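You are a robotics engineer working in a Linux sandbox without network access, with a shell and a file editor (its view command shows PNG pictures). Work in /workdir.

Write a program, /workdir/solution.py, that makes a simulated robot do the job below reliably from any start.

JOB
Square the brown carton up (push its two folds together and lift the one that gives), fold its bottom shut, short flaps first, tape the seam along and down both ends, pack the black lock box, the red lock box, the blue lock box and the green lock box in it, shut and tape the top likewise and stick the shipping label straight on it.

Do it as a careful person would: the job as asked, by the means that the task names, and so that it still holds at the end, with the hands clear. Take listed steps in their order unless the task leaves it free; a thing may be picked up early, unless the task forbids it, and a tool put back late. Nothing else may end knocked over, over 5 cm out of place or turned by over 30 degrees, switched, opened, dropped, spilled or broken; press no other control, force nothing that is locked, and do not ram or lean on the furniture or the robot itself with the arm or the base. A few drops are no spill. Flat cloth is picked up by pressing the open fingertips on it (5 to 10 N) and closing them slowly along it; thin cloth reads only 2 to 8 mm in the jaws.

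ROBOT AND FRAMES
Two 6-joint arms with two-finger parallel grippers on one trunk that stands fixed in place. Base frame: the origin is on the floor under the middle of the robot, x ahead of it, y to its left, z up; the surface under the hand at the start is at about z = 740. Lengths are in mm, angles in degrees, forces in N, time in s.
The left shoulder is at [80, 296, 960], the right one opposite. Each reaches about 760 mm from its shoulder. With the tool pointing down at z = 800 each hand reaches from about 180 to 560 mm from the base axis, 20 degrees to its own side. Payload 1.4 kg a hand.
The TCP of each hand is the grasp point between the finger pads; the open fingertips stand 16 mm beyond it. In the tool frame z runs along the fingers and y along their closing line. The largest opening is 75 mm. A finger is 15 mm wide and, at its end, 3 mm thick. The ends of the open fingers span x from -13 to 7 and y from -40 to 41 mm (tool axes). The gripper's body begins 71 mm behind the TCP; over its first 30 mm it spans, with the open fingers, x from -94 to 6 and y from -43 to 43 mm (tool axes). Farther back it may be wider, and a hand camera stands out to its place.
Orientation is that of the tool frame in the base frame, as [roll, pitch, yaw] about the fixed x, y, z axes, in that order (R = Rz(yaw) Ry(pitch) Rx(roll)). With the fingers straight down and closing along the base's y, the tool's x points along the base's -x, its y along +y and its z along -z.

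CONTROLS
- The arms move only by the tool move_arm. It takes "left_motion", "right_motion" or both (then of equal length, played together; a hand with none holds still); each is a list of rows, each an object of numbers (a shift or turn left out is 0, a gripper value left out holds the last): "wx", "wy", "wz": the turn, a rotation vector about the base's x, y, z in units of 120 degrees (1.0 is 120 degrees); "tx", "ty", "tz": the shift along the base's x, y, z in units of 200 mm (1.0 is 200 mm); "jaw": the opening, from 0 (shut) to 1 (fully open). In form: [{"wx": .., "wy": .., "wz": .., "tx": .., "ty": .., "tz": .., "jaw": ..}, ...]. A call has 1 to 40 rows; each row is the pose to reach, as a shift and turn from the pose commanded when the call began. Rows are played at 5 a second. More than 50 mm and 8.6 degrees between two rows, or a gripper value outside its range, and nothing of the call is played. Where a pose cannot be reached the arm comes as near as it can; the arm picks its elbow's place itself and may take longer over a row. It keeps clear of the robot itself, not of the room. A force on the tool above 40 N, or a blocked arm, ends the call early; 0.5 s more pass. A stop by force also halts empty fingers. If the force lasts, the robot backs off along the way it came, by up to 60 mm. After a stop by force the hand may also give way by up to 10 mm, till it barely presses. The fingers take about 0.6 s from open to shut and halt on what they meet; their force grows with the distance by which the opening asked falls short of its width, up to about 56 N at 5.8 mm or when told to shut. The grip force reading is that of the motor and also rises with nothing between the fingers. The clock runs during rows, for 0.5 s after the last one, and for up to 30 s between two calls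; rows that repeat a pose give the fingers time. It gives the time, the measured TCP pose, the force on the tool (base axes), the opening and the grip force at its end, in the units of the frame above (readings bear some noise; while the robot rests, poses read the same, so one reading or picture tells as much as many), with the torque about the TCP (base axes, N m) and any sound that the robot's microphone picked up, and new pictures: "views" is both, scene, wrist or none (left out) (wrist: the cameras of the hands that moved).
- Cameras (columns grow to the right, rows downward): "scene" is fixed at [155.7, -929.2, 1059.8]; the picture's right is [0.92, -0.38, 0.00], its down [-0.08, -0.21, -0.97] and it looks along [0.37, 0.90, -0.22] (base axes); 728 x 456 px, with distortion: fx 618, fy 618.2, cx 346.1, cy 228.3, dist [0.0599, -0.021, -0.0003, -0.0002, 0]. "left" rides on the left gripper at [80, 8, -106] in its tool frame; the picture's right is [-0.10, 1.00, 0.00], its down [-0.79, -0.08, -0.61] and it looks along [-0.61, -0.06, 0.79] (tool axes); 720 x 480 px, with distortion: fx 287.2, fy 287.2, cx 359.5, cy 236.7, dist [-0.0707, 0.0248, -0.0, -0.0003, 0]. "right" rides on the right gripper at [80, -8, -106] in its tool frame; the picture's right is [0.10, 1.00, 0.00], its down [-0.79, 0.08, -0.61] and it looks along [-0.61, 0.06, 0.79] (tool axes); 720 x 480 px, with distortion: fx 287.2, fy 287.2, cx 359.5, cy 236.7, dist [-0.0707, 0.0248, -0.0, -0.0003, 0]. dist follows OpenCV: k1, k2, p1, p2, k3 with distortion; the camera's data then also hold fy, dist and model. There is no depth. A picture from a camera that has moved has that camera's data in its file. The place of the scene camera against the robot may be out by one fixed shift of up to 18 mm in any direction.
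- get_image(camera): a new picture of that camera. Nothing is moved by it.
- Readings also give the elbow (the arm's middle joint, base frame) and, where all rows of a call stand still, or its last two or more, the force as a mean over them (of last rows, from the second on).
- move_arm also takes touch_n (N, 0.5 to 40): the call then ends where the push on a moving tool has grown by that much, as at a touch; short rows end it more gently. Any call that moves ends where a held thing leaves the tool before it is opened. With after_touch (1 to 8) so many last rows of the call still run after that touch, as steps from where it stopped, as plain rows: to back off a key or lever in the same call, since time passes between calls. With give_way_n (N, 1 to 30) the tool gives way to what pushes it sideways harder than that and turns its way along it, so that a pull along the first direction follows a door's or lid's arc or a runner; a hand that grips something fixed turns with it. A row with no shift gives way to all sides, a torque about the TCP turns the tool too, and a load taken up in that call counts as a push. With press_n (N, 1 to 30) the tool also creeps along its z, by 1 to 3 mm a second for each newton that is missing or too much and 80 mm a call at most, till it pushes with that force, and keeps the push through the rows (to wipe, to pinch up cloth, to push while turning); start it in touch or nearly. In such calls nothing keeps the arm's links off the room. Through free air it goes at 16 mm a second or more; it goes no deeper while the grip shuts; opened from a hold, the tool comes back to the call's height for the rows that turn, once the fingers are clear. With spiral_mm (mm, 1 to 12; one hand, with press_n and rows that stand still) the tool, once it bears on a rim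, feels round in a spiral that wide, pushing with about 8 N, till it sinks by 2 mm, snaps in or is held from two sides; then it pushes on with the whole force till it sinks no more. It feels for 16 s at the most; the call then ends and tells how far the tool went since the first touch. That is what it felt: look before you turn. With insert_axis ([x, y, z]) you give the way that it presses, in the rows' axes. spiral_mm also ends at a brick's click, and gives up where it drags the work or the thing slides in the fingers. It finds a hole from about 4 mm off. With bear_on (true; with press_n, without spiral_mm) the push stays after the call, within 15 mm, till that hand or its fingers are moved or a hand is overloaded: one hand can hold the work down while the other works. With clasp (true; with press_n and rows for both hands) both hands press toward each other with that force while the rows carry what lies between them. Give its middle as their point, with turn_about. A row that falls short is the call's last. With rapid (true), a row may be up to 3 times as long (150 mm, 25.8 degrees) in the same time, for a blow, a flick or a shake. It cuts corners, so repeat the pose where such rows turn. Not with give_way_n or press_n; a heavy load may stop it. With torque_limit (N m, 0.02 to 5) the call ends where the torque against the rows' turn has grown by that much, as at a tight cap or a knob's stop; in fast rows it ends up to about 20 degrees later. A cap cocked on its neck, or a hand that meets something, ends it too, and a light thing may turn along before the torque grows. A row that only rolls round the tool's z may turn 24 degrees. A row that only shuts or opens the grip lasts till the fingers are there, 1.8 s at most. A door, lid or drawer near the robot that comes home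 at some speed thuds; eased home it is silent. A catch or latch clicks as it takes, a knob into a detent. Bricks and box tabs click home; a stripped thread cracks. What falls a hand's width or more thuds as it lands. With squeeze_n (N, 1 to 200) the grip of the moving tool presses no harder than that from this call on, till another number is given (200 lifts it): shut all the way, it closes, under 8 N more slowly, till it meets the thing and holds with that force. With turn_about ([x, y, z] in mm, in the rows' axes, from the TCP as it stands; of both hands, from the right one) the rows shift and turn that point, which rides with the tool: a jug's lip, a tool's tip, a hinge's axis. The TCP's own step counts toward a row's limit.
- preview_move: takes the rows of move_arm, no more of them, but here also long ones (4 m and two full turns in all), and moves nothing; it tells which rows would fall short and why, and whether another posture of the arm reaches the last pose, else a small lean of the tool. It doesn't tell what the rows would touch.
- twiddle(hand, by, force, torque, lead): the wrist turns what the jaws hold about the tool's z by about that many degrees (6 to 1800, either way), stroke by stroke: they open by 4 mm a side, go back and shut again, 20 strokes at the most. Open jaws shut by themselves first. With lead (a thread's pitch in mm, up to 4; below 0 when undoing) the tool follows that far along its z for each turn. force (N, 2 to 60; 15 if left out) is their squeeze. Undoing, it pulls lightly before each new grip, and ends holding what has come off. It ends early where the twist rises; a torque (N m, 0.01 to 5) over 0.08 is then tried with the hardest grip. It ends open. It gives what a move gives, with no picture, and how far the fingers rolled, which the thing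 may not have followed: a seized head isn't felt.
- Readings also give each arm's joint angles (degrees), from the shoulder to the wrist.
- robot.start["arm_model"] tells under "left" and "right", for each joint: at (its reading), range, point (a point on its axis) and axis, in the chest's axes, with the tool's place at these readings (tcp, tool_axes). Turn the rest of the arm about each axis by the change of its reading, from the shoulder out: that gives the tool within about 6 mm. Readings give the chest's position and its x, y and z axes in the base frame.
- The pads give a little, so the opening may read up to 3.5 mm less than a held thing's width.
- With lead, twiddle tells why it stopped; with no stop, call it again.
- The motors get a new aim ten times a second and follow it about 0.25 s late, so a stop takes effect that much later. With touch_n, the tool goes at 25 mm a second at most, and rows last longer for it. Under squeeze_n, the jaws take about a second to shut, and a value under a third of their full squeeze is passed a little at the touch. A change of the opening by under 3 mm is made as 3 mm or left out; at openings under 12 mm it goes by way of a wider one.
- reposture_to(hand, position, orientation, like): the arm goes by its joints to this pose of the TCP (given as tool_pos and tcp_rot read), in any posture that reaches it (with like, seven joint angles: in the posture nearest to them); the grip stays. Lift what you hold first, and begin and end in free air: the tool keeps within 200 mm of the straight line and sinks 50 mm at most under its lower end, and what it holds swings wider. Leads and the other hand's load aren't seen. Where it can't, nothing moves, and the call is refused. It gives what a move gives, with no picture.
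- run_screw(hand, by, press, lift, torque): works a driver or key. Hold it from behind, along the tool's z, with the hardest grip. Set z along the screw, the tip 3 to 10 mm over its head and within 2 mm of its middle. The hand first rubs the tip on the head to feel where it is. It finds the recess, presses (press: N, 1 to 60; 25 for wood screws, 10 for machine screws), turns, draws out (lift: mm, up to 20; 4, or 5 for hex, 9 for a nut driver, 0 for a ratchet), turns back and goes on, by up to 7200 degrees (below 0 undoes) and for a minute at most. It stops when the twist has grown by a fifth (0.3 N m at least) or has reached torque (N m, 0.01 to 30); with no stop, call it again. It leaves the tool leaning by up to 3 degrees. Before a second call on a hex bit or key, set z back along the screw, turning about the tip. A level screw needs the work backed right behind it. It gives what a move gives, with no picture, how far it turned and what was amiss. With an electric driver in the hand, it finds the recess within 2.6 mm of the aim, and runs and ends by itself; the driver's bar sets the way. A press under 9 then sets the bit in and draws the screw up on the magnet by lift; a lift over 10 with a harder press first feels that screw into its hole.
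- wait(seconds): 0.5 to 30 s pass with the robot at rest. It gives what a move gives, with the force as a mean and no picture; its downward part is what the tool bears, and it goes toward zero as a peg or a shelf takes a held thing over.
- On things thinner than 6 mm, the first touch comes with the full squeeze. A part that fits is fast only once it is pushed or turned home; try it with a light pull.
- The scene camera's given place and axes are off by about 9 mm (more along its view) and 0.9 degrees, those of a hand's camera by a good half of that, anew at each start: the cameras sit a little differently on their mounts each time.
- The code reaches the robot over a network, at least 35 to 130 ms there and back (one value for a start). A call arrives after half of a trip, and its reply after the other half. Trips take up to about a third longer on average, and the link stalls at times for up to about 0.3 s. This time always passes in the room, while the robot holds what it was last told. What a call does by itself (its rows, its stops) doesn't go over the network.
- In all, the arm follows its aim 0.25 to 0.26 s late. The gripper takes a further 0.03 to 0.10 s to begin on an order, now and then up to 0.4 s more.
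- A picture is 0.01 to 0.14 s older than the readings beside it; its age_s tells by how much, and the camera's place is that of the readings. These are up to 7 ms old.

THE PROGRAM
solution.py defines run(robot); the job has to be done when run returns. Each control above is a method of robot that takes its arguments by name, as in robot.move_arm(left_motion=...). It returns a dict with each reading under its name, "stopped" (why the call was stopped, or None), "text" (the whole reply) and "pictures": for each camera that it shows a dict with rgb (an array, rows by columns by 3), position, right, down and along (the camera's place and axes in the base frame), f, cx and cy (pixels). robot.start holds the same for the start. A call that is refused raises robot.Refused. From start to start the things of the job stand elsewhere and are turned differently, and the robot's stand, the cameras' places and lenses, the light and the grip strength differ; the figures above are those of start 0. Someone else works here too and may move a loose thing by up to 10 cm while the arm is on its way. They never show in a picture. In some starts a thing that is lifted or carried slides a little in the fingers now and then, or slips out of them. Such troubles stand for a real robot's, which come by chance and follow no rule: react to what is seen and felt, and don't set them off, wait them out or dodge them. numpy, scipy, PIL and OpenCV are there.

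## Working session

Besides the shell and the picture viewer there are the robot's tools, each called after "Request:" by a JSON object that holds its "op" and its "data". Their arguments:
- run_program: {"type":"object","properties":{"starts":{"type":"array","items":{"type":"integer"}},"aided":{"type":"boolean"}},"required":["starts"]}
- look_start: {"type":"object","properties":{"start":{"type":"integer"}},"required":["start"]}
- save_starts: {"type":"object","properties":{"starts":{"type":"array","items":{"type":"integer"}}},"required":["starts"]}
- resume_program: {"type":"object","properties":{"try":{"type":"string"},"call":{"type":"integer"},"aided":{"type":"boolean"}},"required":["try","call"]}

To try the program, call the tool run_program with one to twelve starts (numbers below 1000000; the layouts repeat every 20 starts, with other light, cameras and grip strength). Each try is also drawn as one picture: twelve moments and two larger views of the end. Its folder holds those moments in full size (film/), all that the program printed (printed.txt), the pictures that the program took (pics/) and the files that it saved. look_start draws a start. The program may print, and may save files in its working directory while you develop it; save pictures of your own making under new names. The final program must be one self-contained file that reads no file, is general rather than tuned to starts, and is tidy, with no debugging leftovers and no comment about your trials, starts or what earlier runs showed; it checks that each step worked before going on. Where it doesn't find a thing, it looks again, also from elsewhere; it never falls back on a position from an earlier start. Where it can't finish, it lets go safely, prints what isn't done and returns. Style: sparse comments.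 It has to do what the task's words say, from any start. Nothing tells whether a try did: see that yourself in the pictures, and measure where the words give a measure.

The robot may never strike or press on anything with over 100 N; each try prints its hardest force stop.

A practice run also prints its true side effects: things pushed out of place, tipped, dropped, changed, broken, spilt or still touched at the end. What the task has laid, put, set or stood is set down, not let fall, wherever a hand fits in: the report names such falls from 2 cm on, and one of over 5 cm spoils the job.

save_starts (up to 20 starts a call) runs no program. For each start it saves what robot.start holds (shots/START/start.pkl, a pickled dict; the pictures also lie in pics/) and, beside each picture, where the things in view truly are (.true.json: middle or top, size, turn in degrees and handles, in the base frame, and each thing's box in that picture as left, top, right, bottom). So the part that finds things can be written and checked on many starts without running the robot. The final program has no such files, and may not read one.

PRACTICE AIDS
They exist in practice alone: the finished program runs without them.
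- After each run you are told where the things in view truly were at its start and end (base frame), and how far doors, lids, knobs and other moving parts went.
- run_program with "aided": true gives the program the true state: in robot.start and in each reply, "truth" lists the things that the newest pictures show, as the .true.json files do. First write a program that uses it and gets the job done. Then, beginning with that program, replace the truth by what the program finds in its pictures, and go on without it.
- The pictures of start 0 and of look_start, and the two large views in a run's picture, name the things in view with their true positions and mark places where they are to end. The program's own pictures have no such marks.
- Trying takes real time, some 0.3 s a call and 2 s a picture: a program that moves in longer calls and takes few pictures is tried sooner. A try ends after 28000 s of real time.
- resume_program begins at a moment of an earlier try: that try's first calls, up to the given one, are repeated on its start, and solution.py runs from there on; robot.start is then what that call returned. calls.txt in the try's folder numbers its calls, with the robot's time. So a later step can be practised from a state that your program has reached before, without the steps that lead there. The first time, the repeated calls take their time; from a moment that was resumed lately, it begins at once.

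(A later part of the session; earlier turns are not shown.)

```bash
cd /workdir/dev; cat core.py space.py motion.py
```

```text
from contextlib import contextmanager, suppress
from functools import cached_property, partial

import numpy as np
import cv2
from scipy.optimize import least_squares
from scipy.spatial.transform import Rotation

HANDS = ('left', 'right')
X, Y, Z = np.eye(3)
norm = np.linalg.norm


def unit(v):
    return np.asarray(v, float) / norm(v, axis=-1, keepdims=True)


def turn(axis, deg=None):
    v = np.asarray(axis, float) if deg is None else unit(axis) * np.asarray(deg, float)[..., None]
    return Rotation.from_rotvec(v.reshape(-1, 3), degrees=True).as_matrix().reshape(v.shape + (3,))


def rotvec(R):
    return Rotation.from_matrix(R.reshape(-1, 3, 3)).as_rotvec(degrees=True).reshape(R.shape[:-1])


def pose(p=(0, 0, 0), R=np.eye(3)):
    p = np.asarray(p, float)
    T = np.zeros(np.broadcast_shapes(p.shape[:-1], R.shape[:-2]) + (4, 4))
    T[..., :3, :3], T[..., :3, 3], T[..., 3, 3] = R, p, 1
    return T


def inv(T):
    R = T[..., :3, :3].swapaxes(-1, -2)
    return pose(-(R @ T[..., :3, 3:])[..., 0], R)


def apply(T, pts):
    pts = np.asarray(pts, float)
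    if T.ndim == 2:
        return pts @ T[:3, :3].T + T[:3, 3]
    return (T[..., :3, :3] @ pts[..., None])[..., 0] + T[..., :3, 3]


def shifted(T, d):
    return pose(T[..., :3, 3] + d, T[..., :3, :3])


def blend(A, B, a):
    a = np.asarray(a, float)[..., None]
    return pose(A[:3, 3] * (1 - a) + B[:3, 3] * a, turn(a * rotvec(B[:3, :3] @ A[:3, :3].T)) @ A[:3, :3])


def apart(A, B):
    cos = ((A[..., :3, :3] * B[..., :3, :3]).sum((-1, -2)) - 1) / 2
    return norm(A[..., :3, 3] - B[..., :3, 3], axis=-1), np.degrees(np.arccos(np.clip(cos, -1, 1)))


def near(A, B, mm, degrees):
    return np.less(apart(A, B), (mm, degrees)).all()


def axes(z, x=None, y=None):
    z = unit(z)
    if x is not None:
        y = np.cross(z, x)
    x = unit(np.cross(y, z))
    return np.c_[x, np.cross(z, x), z]


def heading(deg):
    return np.array([np.cos(np.radians(deg)), np.sin(np.radians(deg)), 0.])


def bearing(v):
    return np.degrees(np.arctan2(v[1], v[0]))


def wrap(deg, period=360.):
    return (deg + period / 2) % period - period / 2


def combinations(*values):
    return [a.ravel() for a in np.meshgrid(*values, indexing='ij')]


DOWN = axes(-Z, x=-X)
LOW = np.array([-148., -88, 2, -88, 2, -118])
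HIGH = np.array([173., 118, 175, 88, 178, 118])
SIDE = {'left': 1., 'right': -1.}
WRIST_TO_TCP = np.array([44., 0., 166.3])


def hinge(p, k, deg):
    T = np.zeros(np.shape(deg) + (4, 4))
    i, j = (k + 1) % 3, (k + 2) % 3
    T[..., i, i] = T[..., j, j] = np.cos(np.radians(deg))
    T[..., j, i] = np.sin(np.radians(deg))
    T[..., i, j] = -T[..., j, i]
    T[..., k, k], T[..., :3, 3], T[..., 3, 3] = 1, p, 1
    return T


FLANGE = pose(R=turn(Y, 90)) @ pose(WRIST_TO_TCP)


def chain(hand, q):
    """The frames of an arm's six links and of its tool."""
    s, q = SIDE[hand], np.moveaxis(q, -1, 0)
    out = [hinge([60, 300 * s, 960], 2, -s * q[0])]
    for joint in (([20, 0, 0], 1, q[1]), ([0, 0, 264], 1, q[2] - 90), ([245, 0, 60], 1, q[3]),
                  ([74, 0, 0], 2, s * (q[4] - 90)), ([0, 0, 0], 0, -s * q[5])):
        out.append(out[-1] @ hinge(*joint))
    return out + [out[-1] @ FLANGE]


def fk(hand, q):
    return chain(hand, q)[-1]


def ik(hand, T):
    """Joint angles for a tool pose, and by how much (mm) the arm could still stretch."""
    s = SIDE[hand]
    x, y, z = np.moveaxis(apply(T, -WRIST_TO_TCP) - [60, 300 * s, 960], -1, 0)
    yaw = np.arctan2(y, x)
    L = hinge(0, 2, -np.degrees(yaw)) @ T
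    side = np.arcsin(np.clip(L[..., 1, 2], -1, 1))
    pitch = np.arctan2(-L[..., 2, 2], L[..., 0, 2])
    roll = np.arctan2(L[..., 1, 0], L[..., 1, 1])
    r, z = np.hypot(x, y) - 20 - 74 * np.cos(pitch), z + 74 * np.sin(pitch)
    d, fore = np.hypot(r, z), np.hypot(245, 60)
    spare = 264 + fore - d
    d = np.clip(d, 20, 264 + fore)
    q1 = np.arctan2(r, z) - np.arccos(np.clip((264 ** 2 + d * d - fore ** 2) / (528 * d), -1, 1))
    q2 = np.arccos(np.clip((d * d - 264 ** 2 - fore ** 2) / (528 * fore), -1, 1)) + np.arctan2(60, 245)
    q = np.degrees(np.stack([-s * yaw, q1, q2, wrap(pitch - q1 - q2 + np.pi / 2, 2 * np.pi), np.pi / 2 + s * side, -s * roll], -1))
    return q, spare


LINK_MASSES = ((1, [0, 0, 132], 1.47), (2, [122, 0, 50], .98), (3, [50, 0, 20], .47), (4, [20, 0, 0], .4),
               (5, [90, 0, 0], .5), (6, [80, 0, -106], .08))


def joint_axes(hand, frames):
    s = SIDE[hand]
    local = (-s * Z, Y, Y, Y, s * Z, -s * X)
    return np.stack([T[..., :3, :3] @ a for T, a in zip(frames, local)], -2), np.stack([T[..., :3, 3] for T in frames[:6]], -2)


def weight_torques(hand, q, load=None):
    frames = chain(hand, q)
    A, O = joint_axes(hand, frames)
    tau = 0
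    for link, centre, mass in LINK_MASSES + ((load,) if load else ()):
        r = apply(frames[link], centre)[..., None, :] - O
        tau = tau + 9.81e-3 * mass * (A[..., 1] * r[..., 0] - A[..., 0] * r[..., 1]) * (np.arange(6) <= link)
    return tau


class ArmModel:
    """Maps motor readings to true poses: joint offsets (6), camera mount (6), joint give per N m (6), base (6)."""
    MEAN = np.array([0.] * 12 + [0, .05, .05, .5, .9, 1.] + [0, -.9, 0, 0, 0, 0])
    SPREAD = np.array([3, 2, 2, 4, 3, 6] + [.5] * 3 + [3.5] * 3 + [1e-3, .04, .08, .3, .4, .3] + [.5, .5, 1e-3] + [30.] * 3)

    def __init__(self, hand):
        self.hand = hand
        self.par = self.MEAN.copy()
        self.load = None

    def base(self):
        foot = pose([60, 300 * SIDE[self.hand], 960])
        return foot @ pose(self.par[21:], turn(self.par[18:21])) @ inv(foot)

    def error(self, q):
        return self.par[:6] + self.par[12:18] * weight_torques(self.hand, q, self.load)

    def placed(self, q):
        return self.base() @ fk(self.hand, q + self.error(q))

    def true(self, read):
        return self.placed(ik(self.hand, read)[0])

    def joints(self, true):
        q = ik(self.hand, inv(self.base()) @ true)[0]
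        return q - self.error(q - self.par[:6])

    def room(self, true):
        """Degrees left to the nearest joint limit; negative where the pose is out of reach."""
        q, spare = ik(self.hand, inv(self.base()) @ true)
        q = q - self.par[:6]
        return np.min([(q - LOW).min(-1), (HIGH - q).min(-1), np.where(spare < 0, spare - 8, 99), q[..., 2] - 22], 0)

    def camera(self, read, told):
        mount = inv(read) @ told
        return self.true(read) @ mount @ pose(self.par[9:12], turn(self.par[6:9]))


def finger_balls(width):
    rows = ((14, 2, 4.5, -4), (7, 2.5, 4, -11), (0, 3, 3.5, -17), (-10, 4.5, 2, -26), (-21, 6, .5, -35), (-39, 10, -3, -58), (-56, 12, -5, -88))
    return np.array([[x, s * (width / 2 + r), z, r] for z, r, a, b in rows for x in np.linspace(a, b, int((a - b) / (r + 9)) + 2) for s in (1, -1)])


def hand_balls(hand, width):
    """Spheres (x, y, z, radius) that cover the gripper and its camera, in the tool frame."""
    rail = [[x, y, -76, 11] for x in np.linspace(-84, -4, 5) for y in (-33, -11, 11, 33)]
    motor = [[-44, 0, z, 30] for z in (-112, -138, -166)] + [[-84, 0, -96, 14]]
    camera = [[x, 4 * SIDE[hand], -118, 7] for x in range(-5, 66, 10)] + [[88, 8 * SIDE[hand], -116, 21]]
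    return np.r_[finger_balls(width), rail, motor, camera]


LINK_BALLS = ((1, [[0, 0, z, 42] for z in (70, 135, 200, 264)]), (2, [[x, 0, 63, 41] for x in (50, 100, 150, 200, 240)]),
              (3, [[0, 0, 0, 42], [30, 0, 35, 39], [58, 0, 63, 39], [74, 0, 35, 30], [74, 0, 75, 30]]))


def balls(hand, T, on_tool):
    frames = chain(hand, ik(hand, T)[0])[:6] + [T]
    parts = [(frames[link][..., None, :, :], np.array(b, float)) for link, b in LINK_BALLS + ((6, on_tool),)]
    return np.concatenate([apply(F, b[:, :3]) for F, b in parts], -2), np.concatenate([b[:, 3] for F, b in parts])


def guarded(P, r):
    """The robot's own guard takes the links to be thicker than they are."""
    return P, r + 18 * (np.arange(len(r)) < 14)


def block(T, lo, hi):
    lo, hi = np.array(lo, float), np.array(hi, float)
    return T @ pose((lo + hi) / 2), (hi - lo) / 2


def block_gap(P, r, frame, half):
    d = np.abs(apply(inv(frame), P)) - half
    return (norm(np.maximum(d, 0), axis=-1) + np.minimum(d.max(-1), 0) - r).min(-1)


def ball_gap(P, r, Q, s):
    d = (P * P).sum(-1)[..., None] + (Q * Q).sum(-1)[..., None, :] - 2 * P @ Q.swapaxes(-1, -2)
    return (np.sqrt(np.maximum(d, 0)) - r[:, None] - s).min((-1, -2))


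FURNITURE = {'table': block(pose(), [-500, -1500, 0], [1500, 1500, TABLE]),
             'platform': block(pose(), [-200, -420, 0], [163, 420, 912]),
             'trunk': block(pose(), [-200, -200, 900], [30, 200, 1500]),
             'left foot': block(pose([60, 300, 900]), [-55, -55, 0], [55, 55, 100]),
             'right foot': block(pose([60, -300, 900]), [-55, -55, 0], [55, 55, 100])}


STIFFNESS = np.array([80., 80, 80, 10, 10, 10])
STICTION = np.array([.25, .7, .6, .65, .6, .45])
TIP = np.array([-1.5, 0, 16.5])
NOTHING = np.zeros((0, 4))


class Failed(Exception):
    pass


class Stopped(Failed):
    pass


def facing(yaw=0, tilt=0, side=0, roll=0):
    """Tool axes: fingers down, tilted forward, swung to the left, rolled, and all that turned about the vertical."""
    return turn(Z, yaw) @ turn(X, side) @ turn(-Y, tilt) @ DOWN @ turn(Z, roll)


def tip_at(p, R, point=TIP):
    return pose(p, R) @ pose(-np.asarray(point, float))


RESTS = {h: pose([60, 300 * s, 0], turn(Z, s * np.arange(0, 81, 10))) @ pose([180, 30 * s, 990], facing(0, 15)) for h, s in SIDE.items()}


class Arm(ArmModel):
    """An arm's wanted joints, with the leads that make up for joint friction and for the force to be exerted."""

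    def __init__(self, hand, read):
        super().__init__(hand)
        self.read = self.aim = read
        self.q = ik(hand, read)[0]
        self.lead, self.push, self.point = np.zeros(6), np.zeros(3), TIP
        self.width, self.jaw, self.held = 75., 75., NOTHING

    @property
    def now(self):
        q = ik(self.hand, self.read)[0]
        return self.placed(q - self.par[12:18] * (self.lever(q) @ self.push))

    @property
    def goal(self):
        return self.placed(self.q)

    @property
    def tip(self):
        return apply(self.now, self.point)

    @property
    def lag(self):
        return apply(self.goal, self.point) - self.tip

    @property
    def gripping(self):
        return self.jaw == 0 and self.width > .8

    @property
    def idle(self):
        return self.load is None and not self.push.any() and not self.gripping

    def balls(self, T, width=None):
        return balls(self.hand, T, np.r_[hand_balls(self.hand, self.width if width is None else width), self.held])

    def hold(self, grip, balls, middle=(0, 0, 0), mass=0):
        """Takes on a thing, given by its spheres and its weight in its own frame, in which the tool is at grip."""
        self.load = (6, apply(inv(grip), middle), mass)
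        self.held = np.c_[apply(inv(grip), balls[:, :3]), balls[:, 3]]

    @contextmanager
    def supposing(self, **values):
        before = {name: getattr(self, name) for name in values}
        self.__dict__.update(values)
        try:
            yield
        finally:
            self.__dict__.update(before)

    def drop(self):
        self.held, self.load, self.point = NOTHING, None, TIP

    def lever(self, q):
        frames = chain(self.hand, q)
        A, O = joint_axes(self.hand, frames)
        return np.cross(A, apply(frames[6], self.point)[..., None, :] - O) / 1000

    def borne(self, q):
        return weight_torques(self.hand, q) - weight_torques(self.hand, q, self.load) if self.load else 0

    def step(self, q, push):
        self.lead = np.clip(self.lead + 2 * (q - self.q), -.8 * STICTION, .8 * STICTION)
        self.q, self.push = q, push
        return fk(self.hand, np.clip(q + self.lead + self.ahead(q), LOW, HIGH))

    def ahead(self, q):
        torque = self.lever(q) @ self.push
        return np.degrees((torque + self.borne(q)) / STIFFNESS) + self.par[12:18] * torque

    def exerted(self):
        """The force on the surroundings, from how far the joints trail their aim."""
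        q = ik(self.hand, self.read)[0]
        torque = STIFFNESS * np.radians(ik(self.hand, self.aim)[0] - q - self.lead) - self.borne(q)
        w = 1 / (STIFFNESS * np.radians(STICTION))
        return np.linalg.lstsq(self.lever(q) * w[:, None], torque * w, rcond=None)[0]

    def rest(self):
        self.aim, self.q = self.read, ik(self.hand, self.read)[0]
        self.lead, self.push = np.zeros(6), np.zeros(3)

    def within_reach(self, T):
        room = self.room(T)
        if room.min() < 0:
            raise Failed(f'the {self.hand} hand cannot reach {T[room.argmin(), :3, 3].round()}')
        return self.joints(T)


class Body:
    """Both arms, moved in the true base frame."""

    def __init__(self, robot):
        self.robot, self.reply = robot, robot.start
        self.arms = {h: Arm(h, self.reading(h)) for h in HANDS}
        self.left, self.right = self.arms['left'], self.arms['right']
        self.blocks, self.carrying = dict(FURNITURE), None

    def reading(self, h):
        return pose(self.reply[h + '_tool_pos'], Rotation.from_euler('xyz', self.reply[h + '_tcp_rot'], degrees=True).as_matrix())

    def take(self, reply):
        self.reply = reply
        for h, arm in self.arms.items():
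            arm.read, arm.width = self.reading(h), reply[h + '_gripper_width']

    def view(self, h):
        arm = self.arms[h]
        view = View(self.reply['pictures'][h], h, arm.read, arm.width)
        view.T = arm.camera(view.read, view.told)
        return view

    def other(self, h):
        return self.right if h == 'left' else self.left

    def arm_gap(self, left, right, widths=(None, None)):
        """Room between the arms, both as they truly stand and as the robot's own guard reckons."""
        true, aimed = [], []
        for arm, T, width in zip((self.left, self.right), (left, right), widths):
            q = arm.joints(T)
            true += arm.balls(T, width)
            with arm.supposing(held=NOTHING):
                aimed += guarded(*arm.balls(fk(arm.hand, q + arm.ahead(q)), width))
        return np.minimum(ball_gap(*true), ball_gap(*aimed) - 10)

    def gaps(self, h, T, skip=(), width=None, alone=False):
        """Room between an arm and each thing, itself and, last, the other arm."""
        P, r = self.arms[h].balls(T, width)
        gaps = [block_gap(P[..., 4:, :], r[4:], *b) for name, b in self.blocks.items() if not name.startswith(skip)]
        gaps.append(ball_gap(P[..., :4, :], r[:4], P[..., 9:, :], r[9:]) + 10)
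        if not alone:
            gaps.append(ball_gap(*guarded(P, r), *guarded(*self.other(h).balls(self.other(h).goal))) - 15)
        return np.array(gaps)

    def clearance(self, *args):
        return self.gaps(*args).min(0)

    def play(self, paths, jaw=None, push=None, hold=0, views=None, **options):
        n = max(len(p) for p in paths.values())
        options = {'squeeze_n': 200, **options} if jaw else options
        aims = {}
        for h, path in paths.items():
            arm = self.arms[h]
            arm.jaw = (jaw or {}).get(h, arm.jaw)
            before, after = arm.push, np.asarray((push or {}).get(h, arm.push), float)
            aims[h] = [arm.step(path[min(i, len(path) - 1)], before + (after - before) * min(1, (i + 1) / n)) for i in range(n + hold)]
        rows, last = [], {h: self.arms[h].aim for h in paths}
        for i in range(n + hold):
            parts = int(max(max(np.array(apart(last[h], aims[h][i])) / [49, 8.4]) for h in paths)) + 1
            rows += [{h: blend(last[h], aims[h][i], (k + 1) / parts) for h in paths} for k in range(parts)]
            last = rows[-1]
        for k in range(0, len(rows), 40):
            args = dict(options, views=views) if views and k + 40 >= len(rows) else dict(options)
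            for h in paths:
                arm, args[h + '_motion'] = self.arms[h], []
                A = arm.aim
                for row in rows[k:k + 40]:
                    arm.aim = T = row[h]
                    v = np.r_[rotvec(T[:3, :3] @ A[:3, :3].T) / 120, (T[:3, 3] - A[:3, 3]) / 200]
                    args[h + '_motion'].append(dict(zip(('wx', 'wy', 'wz', 'tx', 'ty', 'tz'), map(float, v))))
                    if h in (jaw or {}):
                        args[h + '_motion'][-1]['jaw'] = float(np.clip(jaw[h] / 75, 0, 1))
            self.take(self.robot.move_arm(**args))
            if self.reply['stopped'] or any('out of reach' in key for key in self.reply):
                for h in HANDS if self.reply['stopped'] else paths:
                    self.arms[h].rest()
                raise Stopped(self.reply['stopped'] or 'an arm fell short of its aim')

    def go(self, left=None, right=None, speed=150., spin=38., rows=1, **options):
        """Straight moves through the given poses; two hands keep step with each other."""
        given = {h: np.reshape(g, (-1, 4, 4)) for h, g in zip(HANDS, (left, right)) if g is not None}
        goals = {h: np.concatenate([[self.arms[h].goal], g]) for h, g in zip(given, np.broadcast_arrays(*given.values()))}
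        steps = [apart(g[:-1], g[1:]) for g in goals.values()]
        times = np.r_[0, np.cumsum(np.max([np.maximum(d / speed, a / spin) for d, a in steps], 0) + 1e-4)]
        at = np.interp(np.linspace(0, times[-1], max(int(5 * times[-1]) + 1, rows) + 1)[1:], times, np.arange(len(times)))
        index = np.minimum(at.astype(int), len(times) - 2)
        return self.play({h: self.arms[h].within_reach(np.array([blend(g[i], g[i + 1], a - i) for i, a in zip(index, at)]))
                          for h, g in goals.items()}, **options)

    def stay(self, *hands, **options):
        return self.play({h: [self.arms[h].q] for h in hands}, **options)

    def release(self, h, width):
        """Lets the surface take the weight over, then opens."""
        self.arms[h].drop()
        self.carrying = None
        with suppress(Stopped):
            self.stay(h, hold=1)
        self.stay(h, jaw={h: width}, hold=2)

    def above(self, h, height):
        """The hand's pose raised, and leant as far as its reach demands."""
        arm = self.arms[h]
        out = np.cross(unit((arm.goal[:3, 3] - [60, 300 * SIDE[h], 0]) * [1, 1, 0]), Z)
        T = pose(arm.goal[:3, 3] + height * Z, turn(out, np.arange(0, 31, 3)) @ arm.goal[:3, :3])
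        return T[np.argmax(np.minimum(arm.room(T), 3))]

    def between(self, h, a, b, speed=230., spin=40.):
        T = fk(h, np.linspace(a, b, 11))
        d, turned = apart(T[:-1], T[1:])
        return np.linspace(a, b, int(50 * max(d.max() / speed, turned.max() / spin)) + 2)[1:]

    def route(self, h, goal, skip=(), width=None):
        print('   TIGHT', h, self.count, self.gaps(h, goal, skip, width).argmin(), self.clearance(h, goal, skip, width).round()) if self.clearance(h, goal, skip, width) < -3 else 0  # dev
        for margin in (25, 18, 12, 5, 0) if self.clearance(h, goal, skip, width) > -14 else ():
            path = self.search(h, goal, skip, width, margin)
            if path is not None:
                return path
        raise Failed(f'no free way for the {h} hand to {goal[:3, 3].round()}')

    def search(self, h, goal, skip, width, margin):
        """The shortest free way in joint space over at most two out of many random stops."""
        arm, rng = self.arms[h], np.random.default_rng(margin)
        ends = np.array([arm.goal, goal])
        a, b = arm.q, arm.within_reach(ends[1:])[0]
        tight = self.gaps(h, ends, skip, width)[:, None] - 3

        def clear(q):
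            T = arm.placed(q)
            need = (tight + margin / 80 * norm(T[:, None, :3, 3] - ends[:, :3, 3], axis=-1)).min(2)
            return (self.gaps(h, T, skip, width) - np.minimum(need, margin)).min(0)

        if clear(self.between(h, a, b, 80, 20)).min() >= 0:
            return self.between(h, a, b)

        def passable(A, B):
            A, B = np.broadcast_arrays(A, B)
            ok = np.ones(len(A), bool)
            for t in (8, 1, 15, 4, 12, 2, 6, 10, 14, 3, 5, 7, 9, 11, 13):
                if ok.any():
                    ok[ok] = clear(A[ok] + (B - A)[ok] * t / 16) >= 0
            return ok

        T = blend(*ends, np.clip(rng.uniform(-.6, 1.6, 240), 0, 1))
        shift = rng.uniform(0, 160, (240, 1)) * Z - rng.uniform(0, 70, (240, 1)) * T[:, :3, 2] + rng.normal(0, 35, (240, 3))
        T = pose(T[:, :3, 3] + shift, turn(rng.normal(0, 8, (240, 3))) @ T[:, :3, :3])
        loose = a + (b - a) * rng.random((120, 1)) + rng.normal(0, 1, (120, 6)) * rng.uniform(5, 35, (120, 1))
        stops = np.r_[arm.joints(T[arm.room(T) > 0]), loose[((loose > LOW + 5) & (loose < HIGH - 8)).all(1) & (loose[:, 2] > 25)]]
        stops = stops[clear(stops) > 0]
        A, B = np.r_[[a], stops[passable(a, stops)]], np.r_[[b], stops[passable(b, stops)]]
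        far = lambda d: norm(d * [2, 2, 1.5, 1, 1, .7], axis=-1)
        order = np.argsort((far(A - a)[:, None] + far(A[:, None] - B) + far(B - b)).ravel())
        for part in (order[:80], order[80:1600:12], rng.permutation(order)[:200]):
            i, j = np.divmod(part, len(B))
            ok = passable(A[i], B[j])
            for p, q in zip(A[i[ok]], B[j[ok]]):
                legs = [leg for leg in ((a, p), (p, q), (q, b)) if far(leg[0] - leg[1]) > 0]
                if all(clear(self.between(h, *leg, 80, 20)).min() >= -2 for leg in legs):
                    return np.concatenate([self.between(h, *leg) for leg in legs])
        return None

    def free_route(self, h, goal, skip, width):
        """A route, for which the other arm steps aside if it is idle and in the way."""
        arm, other = self.arms[h], self.other(h)
        if other.idle:
            if self.gaps(h, goal, skip, width)[-1] > 8:
                with suppress(Failed):
                    return self.route(h, goal, skip, width)
            with arm.supposing(q=arm.joints(goal)):
                aside = self.resting_pose(other.hand)
            print('   aside', other.hand, self.count, aside[:3, 3])  # dev
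            self.play({other.hand: self.route(other.hand, aside)})
        return self.route(h, goal, skip, width)

    def travel(self, left=None, right=None, skip=(), **options):
        """Free moves round all known things; both hands at once where their ways stay apart."""
        goals = {h: g for h, g in zip(HANDS, (left, right)) if g is not None}
        widths = {h: max(self.arms[h].width, options.get('jaw', {}).get(h, 0)) for h in goals}
        if len(goals) == 1:
            (h, goal), = goals.items()
            return self.play({h: self.free_route(h, goal, skip, widths[h])}, **options)
        first = max(HANDS, key=lambda h: self.clearance(h, goals[h], skip))
        second, arm = self.other(first).hand, self.arms[first]
        paths = {first: self.route(first, goals[first], skip, widths[first])}
        with arm.supposing(q=paths[first][-1]):
            paths[second] = self.route(second, goals[second], skip, widths[second])
        for delay in range(0, len(paths[first]) + 4, 4):
            both = {first: paths[first], second: np.r_[np.tile(self.arms[second].q, (delay, 1)), paths[second]]}
            rows = np.arange(max(map(len, both.values())))
            gap = self.arm_gap(*[self.arms[h].placed(both[h][np.minimum(rows, len(both[h]) - 1)]) for h in HANDS])
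            if gap.min() >= min(25, gap[0], gap[-1]) - 2:
                break
        return self.play(both, **options)

    def resting_pose(self, h):
        return RESTS[h][np.argmax(np.minimum(self.clearance(h, RESTS[h]), 35))]

    def park(self, *hands):
        goals = {h: self.resting_pose(h) for h in hands if apart(self.arms[h].goal, RESTS[h])[0].min() > 5}
        if goals:
            self.travel(**goals)

    def ranked(self, h, T, skip=(), width=None, bonus=0., alone=True, most=15, count=200):
        """The tool paths T[i] that are within reach and free, best first, with their scores."""
        room = np.minimum(self.arms[h].room(T).min(1), 15)
        steady = np.abs(np.diff(ik(h, T)[0], axis=1)).max((1, 2), initial=0) < 45
        order = np.argsort(-room - bonus)
        order = order[((room > 2) & steady)[order]]
        found = []
        for k in range(0, min(len(order), 1600), 40):
            i = order[k:k + 40]
            gap = self.clearance(h, T[i], skip, width, alone).min(1)
            found += [(min(r, g / most * 15) + b, j) for j, r, g, b in zip(i, room[i], gap, (bonus + 0 * room)[i]) if g > 0]
            if len(found) >= count:
                break
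        return sorted(found, reverse=True)

    def pair(self, paths, ranks, widths=(0, 0)):
        """Of two hands' ranked paths, the best two that keep apart."""
        pairs = sorted(((a + b, i, j) for a, i in ranks['left'] for b, j in ranks['right']), reverse=True)
        pairs = np.array(pairs[:60] + pairs[60::max(len(pairs) // 240, 1)]).reshape(-1, 3)
        best = (-999, None, None)
        for k in range(0, len(pairs), 20):
            score, i, j = pairs[k:k + 20].T
            i, j = i.astype(int), j.astype(int)
            gap = self.arm_gap(paths['left'][i], paths['right'][j], widths).min(1)
            score = np.where(gap > 4, score + np.minimum(gap, 20), -999)
            best = max(best, (score.max(), i[score.argmax()], j[score.argmax()]), key=lambda b: b[0])
        return best
```

```bash
cd /workdir/dev; cat find.py boxes.py
```

```text
LONG, WIDE, TALL, FLAP, CARD = 223., 153., 91., 75., 3.5
SIDES, WORK_YAW = (0, 90, 180, 270), 39
OPEN, SHUT = (0, 0, 0, 0), (90, 90, 90, 90)


def carton_pose(x, y, yaw, height=None):
    """The middle of the carton's walls, z toward the end that is worked on: standing, or (no height) lying with that end toward the robot."""
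    if height is None:
        return pose([x, y, TABLE + (WIDE + CARD) / 2], turn(Z, yaw) @ turn(Y, -90))
    return pose([x, y, TABLE + height], turn(Z, yaw))


def flap_pose(side, angle):
    """A flap's frame in the carton's: origin on its crease, z toward its edge, x outward. Side is the wall's bearing."""
    across, up = (WIDE / 2, TALL / 2) if side % 180 == 0 else (LONG / 2, TALL / 2 - CARD)
    return pose(R=turn(Z, side)) @ pose([across, 0, up], turn(-Y, angle))


def outline(below):
    return np.transpose(combinations([-WIDE / 2 - 2, WIDE / 2 + 2], [-LONG / 2 - 2, LONG / 2 + 2], [-TALL / 2 - below, TALL / 2 + FLAP]))


def carton_blocks(K, flaps, below):
    blocks = {'carton inside': block(K, [-WIDE / 2, -LONG / 2, -TALL / 2 - below], [WIDE / 2, LONG / 2, TALL / 2])}
    for side, angle in zip(SIDES, flaps):
        half = (LONG if side % 180 == 0 else WIDE) / 2
        blocks[f'carton wall {side}'] = block(K @ flap_pose(side, 0), [-2, -half, -TALL - below], [2, half, 0])
        blocks[f'carton flap {side:03}'] = block(K @ flap_pose(side, angle), [-2, 2 - half, 0], [2, half - 2, FLAP])
    return blocks


def carton_shape(lying, below, shut=False):
    """Values: x, y, yaw, how far the walls are out of square, and the angles of the four flaps."""
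    def faces(p):
        c, s = np.cos(np.radians(p[3])), np.sin(np.radians(p[3]))
        out = []
        for side, angle in zip(SIDES, p[4:]):
            half, F = (LONG if side % 180 == 0 else WIDE) / 2, flap_pose(side, 0)
            low = F[2, 3] + TALL / 2 + below - CARD * (side % 180 > 0 and below == FLAP)
            out += [apply(F, rectangle(-low, 0, -half - 1.5, half + 1.5, CARD / 2)[:, ::-1]),
                    apply(flap_pose(side, angle), rectangle(0, FLAP, 2 - half, half - 2, CARD / 2 * shut)[:, ::-1])]
        K = shifted(carton_pose(*p[:3]), (c - 1) * WIDE / 2 * Z) if lying else carton_pose(*p[:3], TALL / 2 + below)
        return apply(K, np.array(out) @ np.array([[c, s, 0], Y, Z]))
    return Shape(faces, [like_card], 12, [30, 30, 15, 15 if lying else 3 if below == FLAP else .5] + [2 if shut else 12] * 4)


LOOKS = ((330, 330, 1010, 0, 12, 0, 0), (300, 400, 1000, 40, 15, 0, 0), (330, 300, 980, -50, 20, 0, 0), (400, 330, 950, -75, 40, 0, 0),
         (380, 200, 930, -17, 5, 0, 100), (430, 200, 980, -20, 30, -25, 0), (500, 100, 940, -24, 45, 0, 90), (380, 60, 960, -30, 20, 10, 0),
         (320, 120, 1030, -10, 30, 0, 0), (420, 120, 960, 35, 25, 0, 0), (370, 40, 920, -40, 5, 0, -100), (480, 40, 940, -32, 45, 0, -90),
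         (330, 240, 920, 0, 25, -30, 0), (370, 440, 990, 25, 5, 0, 0), (190, 530, 1020, 55, 2, 0, 0))
BOX = np.array([95., 56., 36.])
COLOURS = ('black', 'red', 'blue', 'green')


class Seeing(Body):
    """Knows where the things are, and looks for them."""

    def __init__(self, robot):
        super().__init__(robot)
        self.carton, self.taped, self.packed = None, 0, []

    def seen(self, past_load=True):
        views = [self.view(h) for h in HANDS if h in self.reply.get('pictures', {})]
        for view in views:
            arm, other = self.arms[view.hand], self.other(view.hand)
            view.hide_balls(*other.balls(other.now))
            if past_load:
                view.hide_balls(apply(arm.now, arm.held[:, :3]), arm.held[:, 3] + 6)
        return views

    def sweep(self, looks):
        views = []
        for i in range(len(looks)):
            goals = {}
            for h, k in (('right', i), ('left', (i + len(looks) // 2) % len(looks))):
                x, y, z, yaw, tilt, side, roll = looks[k]
                s = SIDE[h]
                T = pose([60, 300 * s, 0], turn(Z, -s * np.arange(0, 81, 4))) @ pose([x - 60, (y - 300) * s, z], facing(yaw * s, tilt, side * s, roll * s))
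                goals[h] = T[np.argmax(block_gap(*self.arms[h].balls(T, 0), *self.blocks['wall']) > 5)]
            self.travel(**goals, hold=2, jaw={h: 0 for h in HANDS}, views='wrist')
            views += self.seen()
        return views

    def survey(self):
        """Pictures of the table from many sides, which also tell how the arms truly stand."""
        self.blocks['unknown'] = block(pose(), [-500, -900, 0], [900, 900, TABLE + 110])
        self.blocks['wall'] = block(pose(), [-500, 410, 0], [1500, 900, 2000])
        views = self.seen()
        for looks in (LOOKS, np.add(LOOKS, [-25, 10, -10, 8, 5, 0, 0])[::2]):
            views += self.sweep(looks)
            missing = self.take_stock(views) if calibrate(views, self.arms) else ['table']
            if not missing:
                del self.blocks['unknown']
                self.find_gun()
                self.home = self.gun
                return views
        raise Failed('not found: ' + ', '.join(missing))

    def take_stock(self, views):
        def found(shape, z, middle, span, turns, least, count=1):
            plan = Plan(views, TABLE + z)
            fits = [shape.fit([plan], p) for p in shape.search([plan], np.array(middle, float), span, turns, count)]
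            return [p for p, share, length in sorted(fits, key=lambda f: f[2]) if share > least], plan

        self.top = table_outline(Plan(views, TABLE, 3.))
        corners = cv2.approxPolyDP(self.top, 15, True)[:, 0].astype(float)
        for a, b in zip(corners, np.roll(corners, -1, 0)):
            if norm(b - a) > 200 and abs(wrap(bearing(b - a) - 160)) < 45:
                self.blocks['wall'] = block(place([*a, bearing(b - a)]), [-1500, -500, 0], [1500, -8, 2000])
        self.boxes, self.label, self.flat, self.gun = {}, None, None, None
        for p in found(LABEL_TOP, 75, [540, 80, -90], (320, 400), np.arange(-90, 90, 7.5), .85, 2)[0]:
            self.put_label(place(p))
        places, plan = found(BOX_TOP, 36, [480, 60, 0], (340, 420), np.arange(0, 180, 7.5), .85, 8)
        for p in places:
            if self.label is None or norm(p[:2] - self.label[:2, 3]) > 75:
                self.put_box(box_colour([plan], place(p)), place(p))
        for p in found(FLAT_CARTON, 10, [420, -80, 0], 240, np.arange(-90, 90, 5), .65)[0]:
            self.put_flat(place(p))
        for p in found(GUN, 52, [350, -400, 0], (350, 300), np.arange(-90, 90, 6), .4, 2)[0]:
            self.put_gun(place(p))
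        some = [v for v in views if v.hand == 'right'][::2]
        p, share, length = LEAFLET.fit(views, LEAFLET.search(some, np.array([680, -320, -110.]), (250, 330), np.arange(-60, 61, 6))[0])
        if share > .4:
            self.blocks['leaflet'] = block(place(p) @ pose(-98 * Y, turn(X, -30)), [-212, 0, -5], [212, 150, 302])
            self.leaflet = place(p)  # dev
        things = {'label': self.label, 'carton': self.flat, 'tape gun': self.gun, **{c + ' box': self.boxes.get(c) for c in COLOURS}}
        return [name for name, F in things.items() if F is None]

    def on_table(self, P):
        """How far inside the table's edge these points lie."""
        corners = self.top[:, 0].astype(float)
        inward = unit(np.roll(corners, -1, 0) - corners) @ [[0, 1], [-1, 0]]
        return (P[..., :2] @ inward.T - (corners * inward).sum(1)).min(-1)

    def watch(self, target, hands=HANDS, far=330., rise=55., swing=0.):
        """Pictures of a point, each from as near to the wanted distance and direction as there is room."""
        azimuth, height, roll, out = combinations(np.arange(-60, 61, 15), np.arange(35, 86, 10), np.arange(-60, 61, 20), [.7, .85, 1, 1.2])
        line, goals = turn(-Y, 17) @ Z, {}
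        for h in hands:
            other, toward = self.other(h), bearing(target - [60, 300 * SIDE[h], 0])
            R = facing(toward + azimuth, 73 - height) @ turn(line, roll)
            T = pose(target, R) @ pose(-far * out[:, None] * line - [80, 8 * SIDE[h], -106])
            bonus = -np.abs(height - rise) / 3 - np.abs(azimuth - swing * SIDE[h]) / 8 - np.abs(roll) / 10 - 20 * np.abs(out - 1)
            with other.supposing(q=other.joints(goals[other.hand]) if goals else other.q):
                goals.update({h: T[i] for score, i in self.ranked(h, T[:, None], (), None, bonus, False, 40, 40)[:1]})
        if not goals:
            return []
        self.travel(**goals, hold=2, views='wrist')
        return self.seen()

    def find(self, name, target, spot, views=(), hands=HANDS, far=330., wide=None):
        """What spot makes of the given pictures or of new ones from several sides; failing that, what wide makes of the table all round."""
        around = [target + 200 * heading(a) for a in range(0, 360, 60)]
        looks = [(spot, None)] + [(spot, (target, hands, far + more, *side)) for more, *side in ((0, 55), (70, 70, 30), (100, 45, -30))]
        for spot, look in looks + [(wide, (p, HANDS, far + 70, 65)) for p in around if wide and self.on_table(p) > 0]:
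            views = self.watch(*look) if look else views
            for some in [views] * bool(views) + [[view] for view in views] * (len(views) > 1):
                found = spot(some)
                if found is not None:
                    return found
        raise Failed(f'the {name} cannot be found')

    def find_flat(self, views=()):
        """Like the other finders: true where the thing is still near the place that it was known at."""
        C, spot = self.flat, lambda views: FLAT_CARTON.spot(views, placing(self.flat), (.75, 450), 150, np.arange(-84, 85, 6))
        self.put_flat(place(self.find('flat carton', apply(C, -75 * Y), spot, views, far=380.)))
        return near(C, self.flat, 12, 4)

    def find_box(self, colour, views=(), hands=HANDS):
        def spot(views, span=130):
            return BOX_TOP.spot(views, placing(B), (.8, 130), span, np.arange(-90, 90, 7.5), lambda p: box_colour(views, place(p)) == colour)

        B = self.boxes[colour]
        self.put_box(colour, place(self.find(colour + ' box', apply(B, 36 * Z), spot, views, hands, wide=lambda views: spot(views, 340))))
        return near(B, self.boxes[colour], 12, 8)

    def find_gun(self, views=()):
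        def spot(views, span=130):
            for shape, rest, share in sides:
                p = shape.spot(views, placing(F), (share, 300), span, np.arange(-180, 180, 6))
                if p is not None:
                    return place(p) @ rest
            return None

        F, sides = self.gun, [(GUN, pose(), .65), (GUN_PLATE, OVERTURNED, .8)][::-1 if self.overturned else 1]
        if not (views and sides[0][0].stays(views, placing(F))):
            self.put_gun(self.find('tape gun', apply(F, [-30, 0, 30]), spot, (), ('right',), 300., lambda views: spot(views, 340)))
        return near(F, self.gun, 10, 5)

    @property
    def overturned(self):
        return self.gun[2, 2] < 0

    @property
    def lying(self):
        return self.carton[2, 2] < .5

    @property
    def shut(self):
        return min(self.flaps.values()) > 80

    @property
    def carton_place(self):
        return np.array([*self.carton[:2, 3], bearing(self.carton[:3, 1]) - 90])

    def put_fitted(self, p, lying, below):
        if not lying and abs(wrap(p[2] - WORK_YAW)) > 90:
            p = np.r_[p[:2], p[2] + 180, p[3], np.roll(p[4:], 2)]
        self.shear = p[3]
        self.put_carton(carton_pose(*p[:3], None if lying else TALL / 2 + below), p[4:], below)

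    def find_carton(self, views=(), hands=HANDS):
        K, guess = self.carton, [*self.carton_place, self.shear, *self.flaps.values()]
        shape = carton_shape(self.lying, self.below, self.shut)
        self.shape = shape  # dev
        if not (views and shape.stays(views, guess)):
            p = self.find('carton', K[:3, 3], lambda views: shape.spot(views, guess, (.6, 400)), (), hands, 380.)
            self.put_fitted(p, self.lying, self.below)
        return near(K, self.carton, 10, 4)

    def inspect_carton(self):
        """Finds the carton however it may have come to rest and however its flaps stand."""
        below = 2 if self.taped else FLAP
        postures = [(self.lying, self.below, self.flaps.values())] + [(False, below, flaps) for flaps in (OPEN, (0, 70, 0, 70), (45, 80, 45, 80))]
        postures += [] if self.packed else [(True, below, OPEN), (False, FLAP, SHUT)]
        merit = lambda fit: fit[1] ** 2 * fit[2]

        def spot(views):
            fits = []
            for lying, below, flaps in postures:
                shape = carton_shape(lying, below, min(flaps) > 80)
                p = shape.spot(views, [*self.carton_place, 0, *flaps], (.3, 300), 140)
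                fits += [] if p is None else [(*shape.fit(views, p), lying, below)]
            best = max(fits, key=merit, default=(None, 0))
            for k in range(4, 8) if fits else ():
                tries = [np.where(np.arange(8) == k, angle, best[0]) for angle in (0, 22, 45, 68, 90)]
                best = max([best] + [(*carton_shape(*best[3:], min(p[4:]) > 80).fit(views, p), *best[3:]) for p in tries], key=merit)
            print('   inspect', self.count, [(round(f[1], 2), round(f[2])) for f in fits], best)  # dev
            return best if best[1] > .6 else None

        p, share, length, lying, below = self.find('carton', self.carton[:3, 3], spot, far=400.)
        self.put_fitted(p, lying, below)
        self.state()  # dev

    def arrive(self, goals, find, **options):
        """Travels to the goals and looks from there whether the thing to be handled is still in its place."""
        self.travel(**goals, hold=2, views='wrist', **options)
        if not find(self.seen()):
            return False
        away = {h: T for h, T in goals.items() if not near(self.arms[h].goal, T, 5, 5)}
        if away:
            self.travel(**away, hold=2, views='wrist', **options)
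        return True

    def put_box(self, colour, B):
        self.boxes[colour] = B
        self.blocks[colour] = block(B, BOX * [-.5, -.5, 0], BOX * [.5, .5, 1])

    def put_gun(self, F):
        self.gun = F
        self.blocks['gun roll'] = block(F, [-19, -47, 0], [89, 61, 58])
        self.blocks['gun handle'] = block(F, [-153, -31, 0], [0, -7, 48])
        self.blocks['gun head'] = block(F, [60, -64, 0], [154, -20, 58])

    def put_label(self, F):
        self.label = F
        self.blocks['feeder'] = block(F, [-60, -33, 0], [60, 86, 75])
        self.blocks['label'] = block(F, [-38, -57, 72], [38, 57, 76])

    def put_flat(self, C):
        self.flat = C
        self.blocks['carton'] = block(C, [-122, -262, 0], [122, 112, 13])

    def put_carton(self, K, flaps=OPEN, below=FLAP):
        for colour in self.packed:
            self.put_box(colour, K @ inv(self.carton) @ self.boxes[colour])
        self.carton, self.flaps, self.below = K, dict(zip(SIDES, flaps)), below
        self.blocks.pop('carton', None)
        self.blocks.update(carton_blocks(K, flaps, below))


BOX_MASS = .2
BOX_BALLS = np.array([[x, y, 18, 18] for x in (-30, 0, 30) for y in (-10, 10)] +
                     [[x, y, z, 5] for x in (-43, 0, 43) for y in (-23.5, 23.5) for z in (5, 31)])
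BOX_TOUCHES = np.array([[*(heading(a) + s * heading(a + 90)) * BOX / 2 + 18 * Z, a] for a in SIDES for s in (-.7, 0, .7)])


def box_grip(lean, offset, way_round=0, depth=17):
    """The tool in a box's frame, its fingers on the long sides."""
    lean, offset, way_round, depth = np.broadcast_arrays(lean, offset, way_round, depth)
    return pose(R=turn(Z, way_round)) @ tip_at(np.stack([offset, 0 * offset, BOX[2] - depth], -1), turn(-Y, lean) @ axes(-Z, x=X))


LEAN, OFFSET, WAY_ROUND, ASKEW = combinations(np.arange(-60, 61, 10), [-20, 0, 20], [0, 180], np.arange(-24, 25, 8))
BOX_GRIPS = box_grip(LEAN, OFFSET, WAY_ROUND, 20)


def over(T):
    """Short ways down to these tool poses."""
    return np.stack([shifted(T @ pose(-35 * Z), 25 * Z), shifted(T, 24 * Z), T], -3)


def askew(side):
    return pose(18 * Z, turn(X, side)) @ pose(-18 * Z)


class Boxes(Seeing):
    """Finds room on the table and moves the lock boxes."""

    def room_for(self, F, lo, hi, skip):
        """How far a footprint at the places F stays from the other things."""
        P = apply(F[..., None, :, :], ring(rectangle(lo[0], hi[0], lo[1], hi[1], 12), 10))
        return np.min([block_gap(P, 0, *b) for name, b in self.blocks.items() if not name.startswith(('table', *skip))], 0)

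    def besides(self, thing):
        return [b for name, b in self.blocks.items() if not name.startswith(('table', thing))]

    def box_gap(self, B, blocks):
        P = apply(B[..., None, :, :], BOX_BALLS[:, :3])
        return np.min([block_gap(P, BOX_BALLS[:, 3], *b) for b in blocks], 0)

    def choose_work_place(self):
        """Where the carton is to stand, and what has to stay free for it."""
        x, y, yaw = combinations([410, 425, 440], np.arange(-165, -84, 10), [WORK_YAW])
        F = pose(np.c_[x, y, 0 * x + TABLE], turn(Z, yaw))
        skip = ('carton', 'platform', *COLOURS)
        room = np.minimum(self.room_for(F, [-90, -120], [155, 120], skip), 50) + np.minimum(self.room_for(F, [-30, -200], [30, 0], (*skip, 'gun')), 50)
        edge = self.on_table(apply(F[:, None], rectangle(-90, 90, -115, 115))).min(1)
        self.work = F[np.argmax(room + np.minimum(edge, 20) * 3 - np.hypot(x - 425, y + 135) / 3)]
        self.zone = block(self.work, [-95, -125, 0], [155, 125, 36])
        print('work', placing(self.work), room.max(), edge.max())  # dev
        self.make_room([self.zone])

    def make_room(self, blocks):
        for colour in sorted(set(COLOURS) - set(self.packed), key=lambda c: self.box_gap(self.boxes[c], blocks)):
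            if self.box_gap(self.boxes[colour], blocks) < 5:
                self.move_box(colour, self.free_places(colour, blocks))

    def free_places(self, colour, avoid=(), grip=None):
        """Places for a box on the table, best first; with a grip, those at which the right hand can take it so."""
        x, y, yaw = combinations(np.arange(235, 690, 25), np.arange(-385, 400, 25), np.arange(0, 360 if grip is not None else 180, 20))
        B = pose(np.c_[x, y, 0 * x + TABLE], turn(Z, yaw))
        room = self.box_gap(B, [self.zone, *avoid, *self.besides(colour)])
        sides = self.box_gap(B[:, None] @ pose([[0, 30, 0], [0, -30, 0]]), self.besides(colour)).min(1)
        usable = (room > 18) & (sides > 0) & (self.on_table(B[:, :3, 3]) > 60)
        B, bonus = B[usable], np.minimum(room, 50)[usable] / 10
        if grip is None:
            handy = [np.abs(norm(B[:, :2, 3] - [60, 300 * SIDE[h]], axis=1) - 380) / 40 + np.abs(B[:, 1, 3] - 150) / 60 - bonus for h in HANDS]
            return B[np.transpose([np.argsort(cost)[:160:4] for cost in handy]).ravel()]
        return B[[i for score, i in self.ranked('right', over(B @ grip), (colour, 'table'), 75, bonus + np.minimum(B[:, 1, 3], 0) / 25)[:120:2]]]

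    def hold_box(self, h, grip):
        self.grip = grip
        self.arms[h].hold(grip, BOX_BALLS, 18 * Z, BOX_MASS)

    def take_box(self, h, colour, grip, side=0):
        """False where the box is no longer where it was, or is missed."""
        arm, above = self.arms[h], over(self.boxes[colour] @ askew(side) @ grip)[0]
        if not self.arrive({h: above}, lambda views: self.find_box(colour, views), jaw={h: 75}):
            return False
        B, share, length = BOX_TOP.carried([v for v in self.seen() if v.hand == h], self.boxes[colour], [8, 8, 5, .1, .1, 3], np.zeros((1, 6)))
        print('   close', (B - self.boxes[colour])[:3, 3], round(share, 2), round(length))  # dev
        way = over((B if share > .8 and length > 200 else self.boxes[colour]) @ askew(side) @ grip)
        if arm.room(way).min() < 1:
            return False
        self.go(**{h: way[1:]}, speed=60, hold=1)
        if norm(arm.lag) < 12:
            self.stay(h, jaw={h: 0}, hold=4, squeeze_n=20)
        if not 51 < arm.width < 59 + abs(side) / 2.5:
            self.stay(h, jaw={h: 75}, hold=2)
            self.go(**{h: way[1::-1]}, speed=70)
            return False
        del self.blocks[colour]
        self.carrying = colour
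        self.hold_box(h, grip)
        self.go(**{h: way[1::-1]}, speed=70, hold=1, views='wrist')
        self.check_box(h)
        return True

    def check_box(self, h):
        """Looks how the box sits in the fingers."""
        arm = self.arms[h]
        if arm.width < 45:
            raise Failed(f'the {self.carrying} box has left the fingers')
        B, slips = arm.now @ inv(self.grip), [[x, 0, z, 0, 0, 0] for x in (0, -8, 8) for z in (0, -6)]
        seen, share, length = BOX_TOP.carried(self.seen(False), B, [10, 1.5, 5, 1.5, 6, 1.5], slips)
        print('   in hand', self.carrying, (inv(B) @ seen)[:3, 3], rotvec((inv(B) @ seen)[:3, :3]), round(share, 2), round(length))  # dev
        if share > .8 and length > 100:
            along = B @ pose(apply(inv(B) @ seen, 36 * Z) * X)
            self.hold_box(h, inv(along if near(along @ pose(36 * Z), seen @ pose(36 * Z), 5, 6) else seen) @ arm.now)
        self.show_box(h, self.carrying)  # dev

    def holds(self, h, colour, B, count=200):
        """The grips by which a hand can take a box that lies at B, best first."""
        ease = -np.abs(ASKEW) - np.abs(LEAN) / 15 - np.abs(OFFSET) / 10
        return self.ranked(h, over(B @ askew(ASKEW) @ BOX_GRIPS), (colour, 'table'), 75, ease, False, 8, count)

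    def plan_move(self, colour, places):
        options = []
        for h in HANDS:
            found = self.holds(h, colour, self.boxes[colour])
            if not found or not len(places):
                continue
            score, i = np.array(found[:40]).T
            k, j = combinations(np.arange(len(i)), np.arange(2 * len(places)))
            i, goals = i.astype(int)[k], places[j // 2] @ pose(R=turn(Z, 180. * (j % 2)))
            options += [(s, h, BOX_GRIPS[i[n]], ASKEW[i[n]], goals[n])
                        for s, n in self.ranked(h, over(goals @ BOX_GRIPS[i]), (colour, 'table'), 70, score[k] - j / 24, False, count=20)[:1]]
        return max(options, key=lambda o: o[0], default=None)

    def plan_nudge(self, name, F, middle, balls, touches, lengths, worth):
        """The push with shut fingers, at one of the touches (x, y, z, bearing of the face), that leaves the thing at F at the place of most worth."""
        P, middle, points, options = apply(F, balls[:, :3]), apply(F, middle), apply(F, touches[:, :3]), []
        gyration = .66 * np.sqrt(((points - middle)[:, :2] ** 2).sum(1).mean())
        azimuth, tilt = combinations(np.arange(-120, 121, 20), np.arange(-20, 61, 10))
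        for k, length in zip(*combinations(np.arange(len(points)), lengths)):
            out = heading(bearing(F[:3, :3] @ heading(touches[k, 3])))
            lever = np.cross(out, points[k] - middle)[2] / gyration
            slide = length / 4 / (1 + lever ** 2)
            step = pose(middle - slide * out, turn(Z, np.degrees(slide * lever / gyration))) @ pose(-middle)
            moves = np.array([np.linalg.matrix_power(step, n) for n in (0, 0, 1, 2, 3, 4, 4, 4)])
            moved = apply(moves[:, None], P)
            gaps = np.min([block_gap(moved, balls[:, 3], *b) for b in self.besides(name)], 0)
            value = worth(moves[-1] @ F) if gaps.min() > min(gaps[0], 5) - 1 and self.on_table(apply(moves[-1], middle)) > 60 else None
            tips = apply(moves, points[k] + np.outer([20, 20, 10, 10, 10, 10, 24, 24], out) + np.outer([50, 0, 0, 0, 0, 0, 0, 50], Z))
            ways = tip_at(tips, facing(azimuth, tilt)[:, None])
            for h in HANDS if value is not None else ():
                free = ball_gap(*self.arms[h].balls(ways[:, [0, 1, 6]], 0), moved[[0, 1, 6]], balls[:, 3]).min(1) > 2
                options += [(value + score, h, ways[free][i], moves[-1] @ F)
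                            for score, i in self.ranked(h, ways[free], (name,), 0, -np.abs(tilt[free]) / 10, False, 8, 1)[:1]]
        print('nudge', name, placing(F), len(options), [(o[0], o[1], placing(o[3])) for o in sorted(options, key=lambda o: -o[0])[:1]])  # dev
        return max(options, key=lambda o: o[0])[1:] if options else None

    def nudge(self, plan, put, find):
        h, way, goal = plan
        if self.arrive({h: way[0]}, find, jaw={h: 0}):
            self.go(**{h: way[1]}, speed=60)
            self.go(**{h: way[2:6]}, speed=30, push={h: unit(way[5, :3, 3] - way[4, :3, 3])}, hold=1)
            self.go(**{h: way[6:]}, speed=60, push={h: 0 * Z})
            put(goal)
            find()

    def nudge_box(self, colour):
        """Pushes a box that the fingers cannot take as it lies to where they can. False where no push does that."""
        worth = lambda B: max([score for h in HANDS for score, i in self.holds(h, colour, B, 1)], default=None)
        plan = self.plan_nudge(colour, self.boxes[colour], 18 * Z, BOX_BALLS, BOX_TOUCHES, [25, 50], worth)
        if plan:
            self.nudge(plan, partial(self.put_box, colour), partial(self.find_box, colour))
        return bool(plan)

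    def move_box(self, colour, places):
        """Sets a box down at one of these places, the earlier the better. False where it cannot be done."""
        for attempt in range(5):
            self.park(*HANDS)
            plan = self.plan_move(colour, places)
            if plan is None:
                if not (len(places) and self.nudge_box(colour)):
                    break
                continue
            score, h, grip, side, goal = plan
            print('move', colour, h, score, side, placing(goal))  # dev
            if self.take_box(h, colour, grip, side):
                self.set_box(h, goal)
                return True
        return False

    def set_box(self, h, goal):
        colour = self.carrying
        self.travel(**{h: over(goal @ self.grip)[0]}, views='wrist')
        self.check_box(h)
        way = over(goal @ self.grip)
        self.go(**{h: way[1:]}, speed=50, hold=1)
        self.put_box(colour, goal)
        self.release(h, 75)
        self.go(**{h: way[1::-1]}, speed=80, hold=1, views='wrist')
        self.find_box(colour, self.seen())
```

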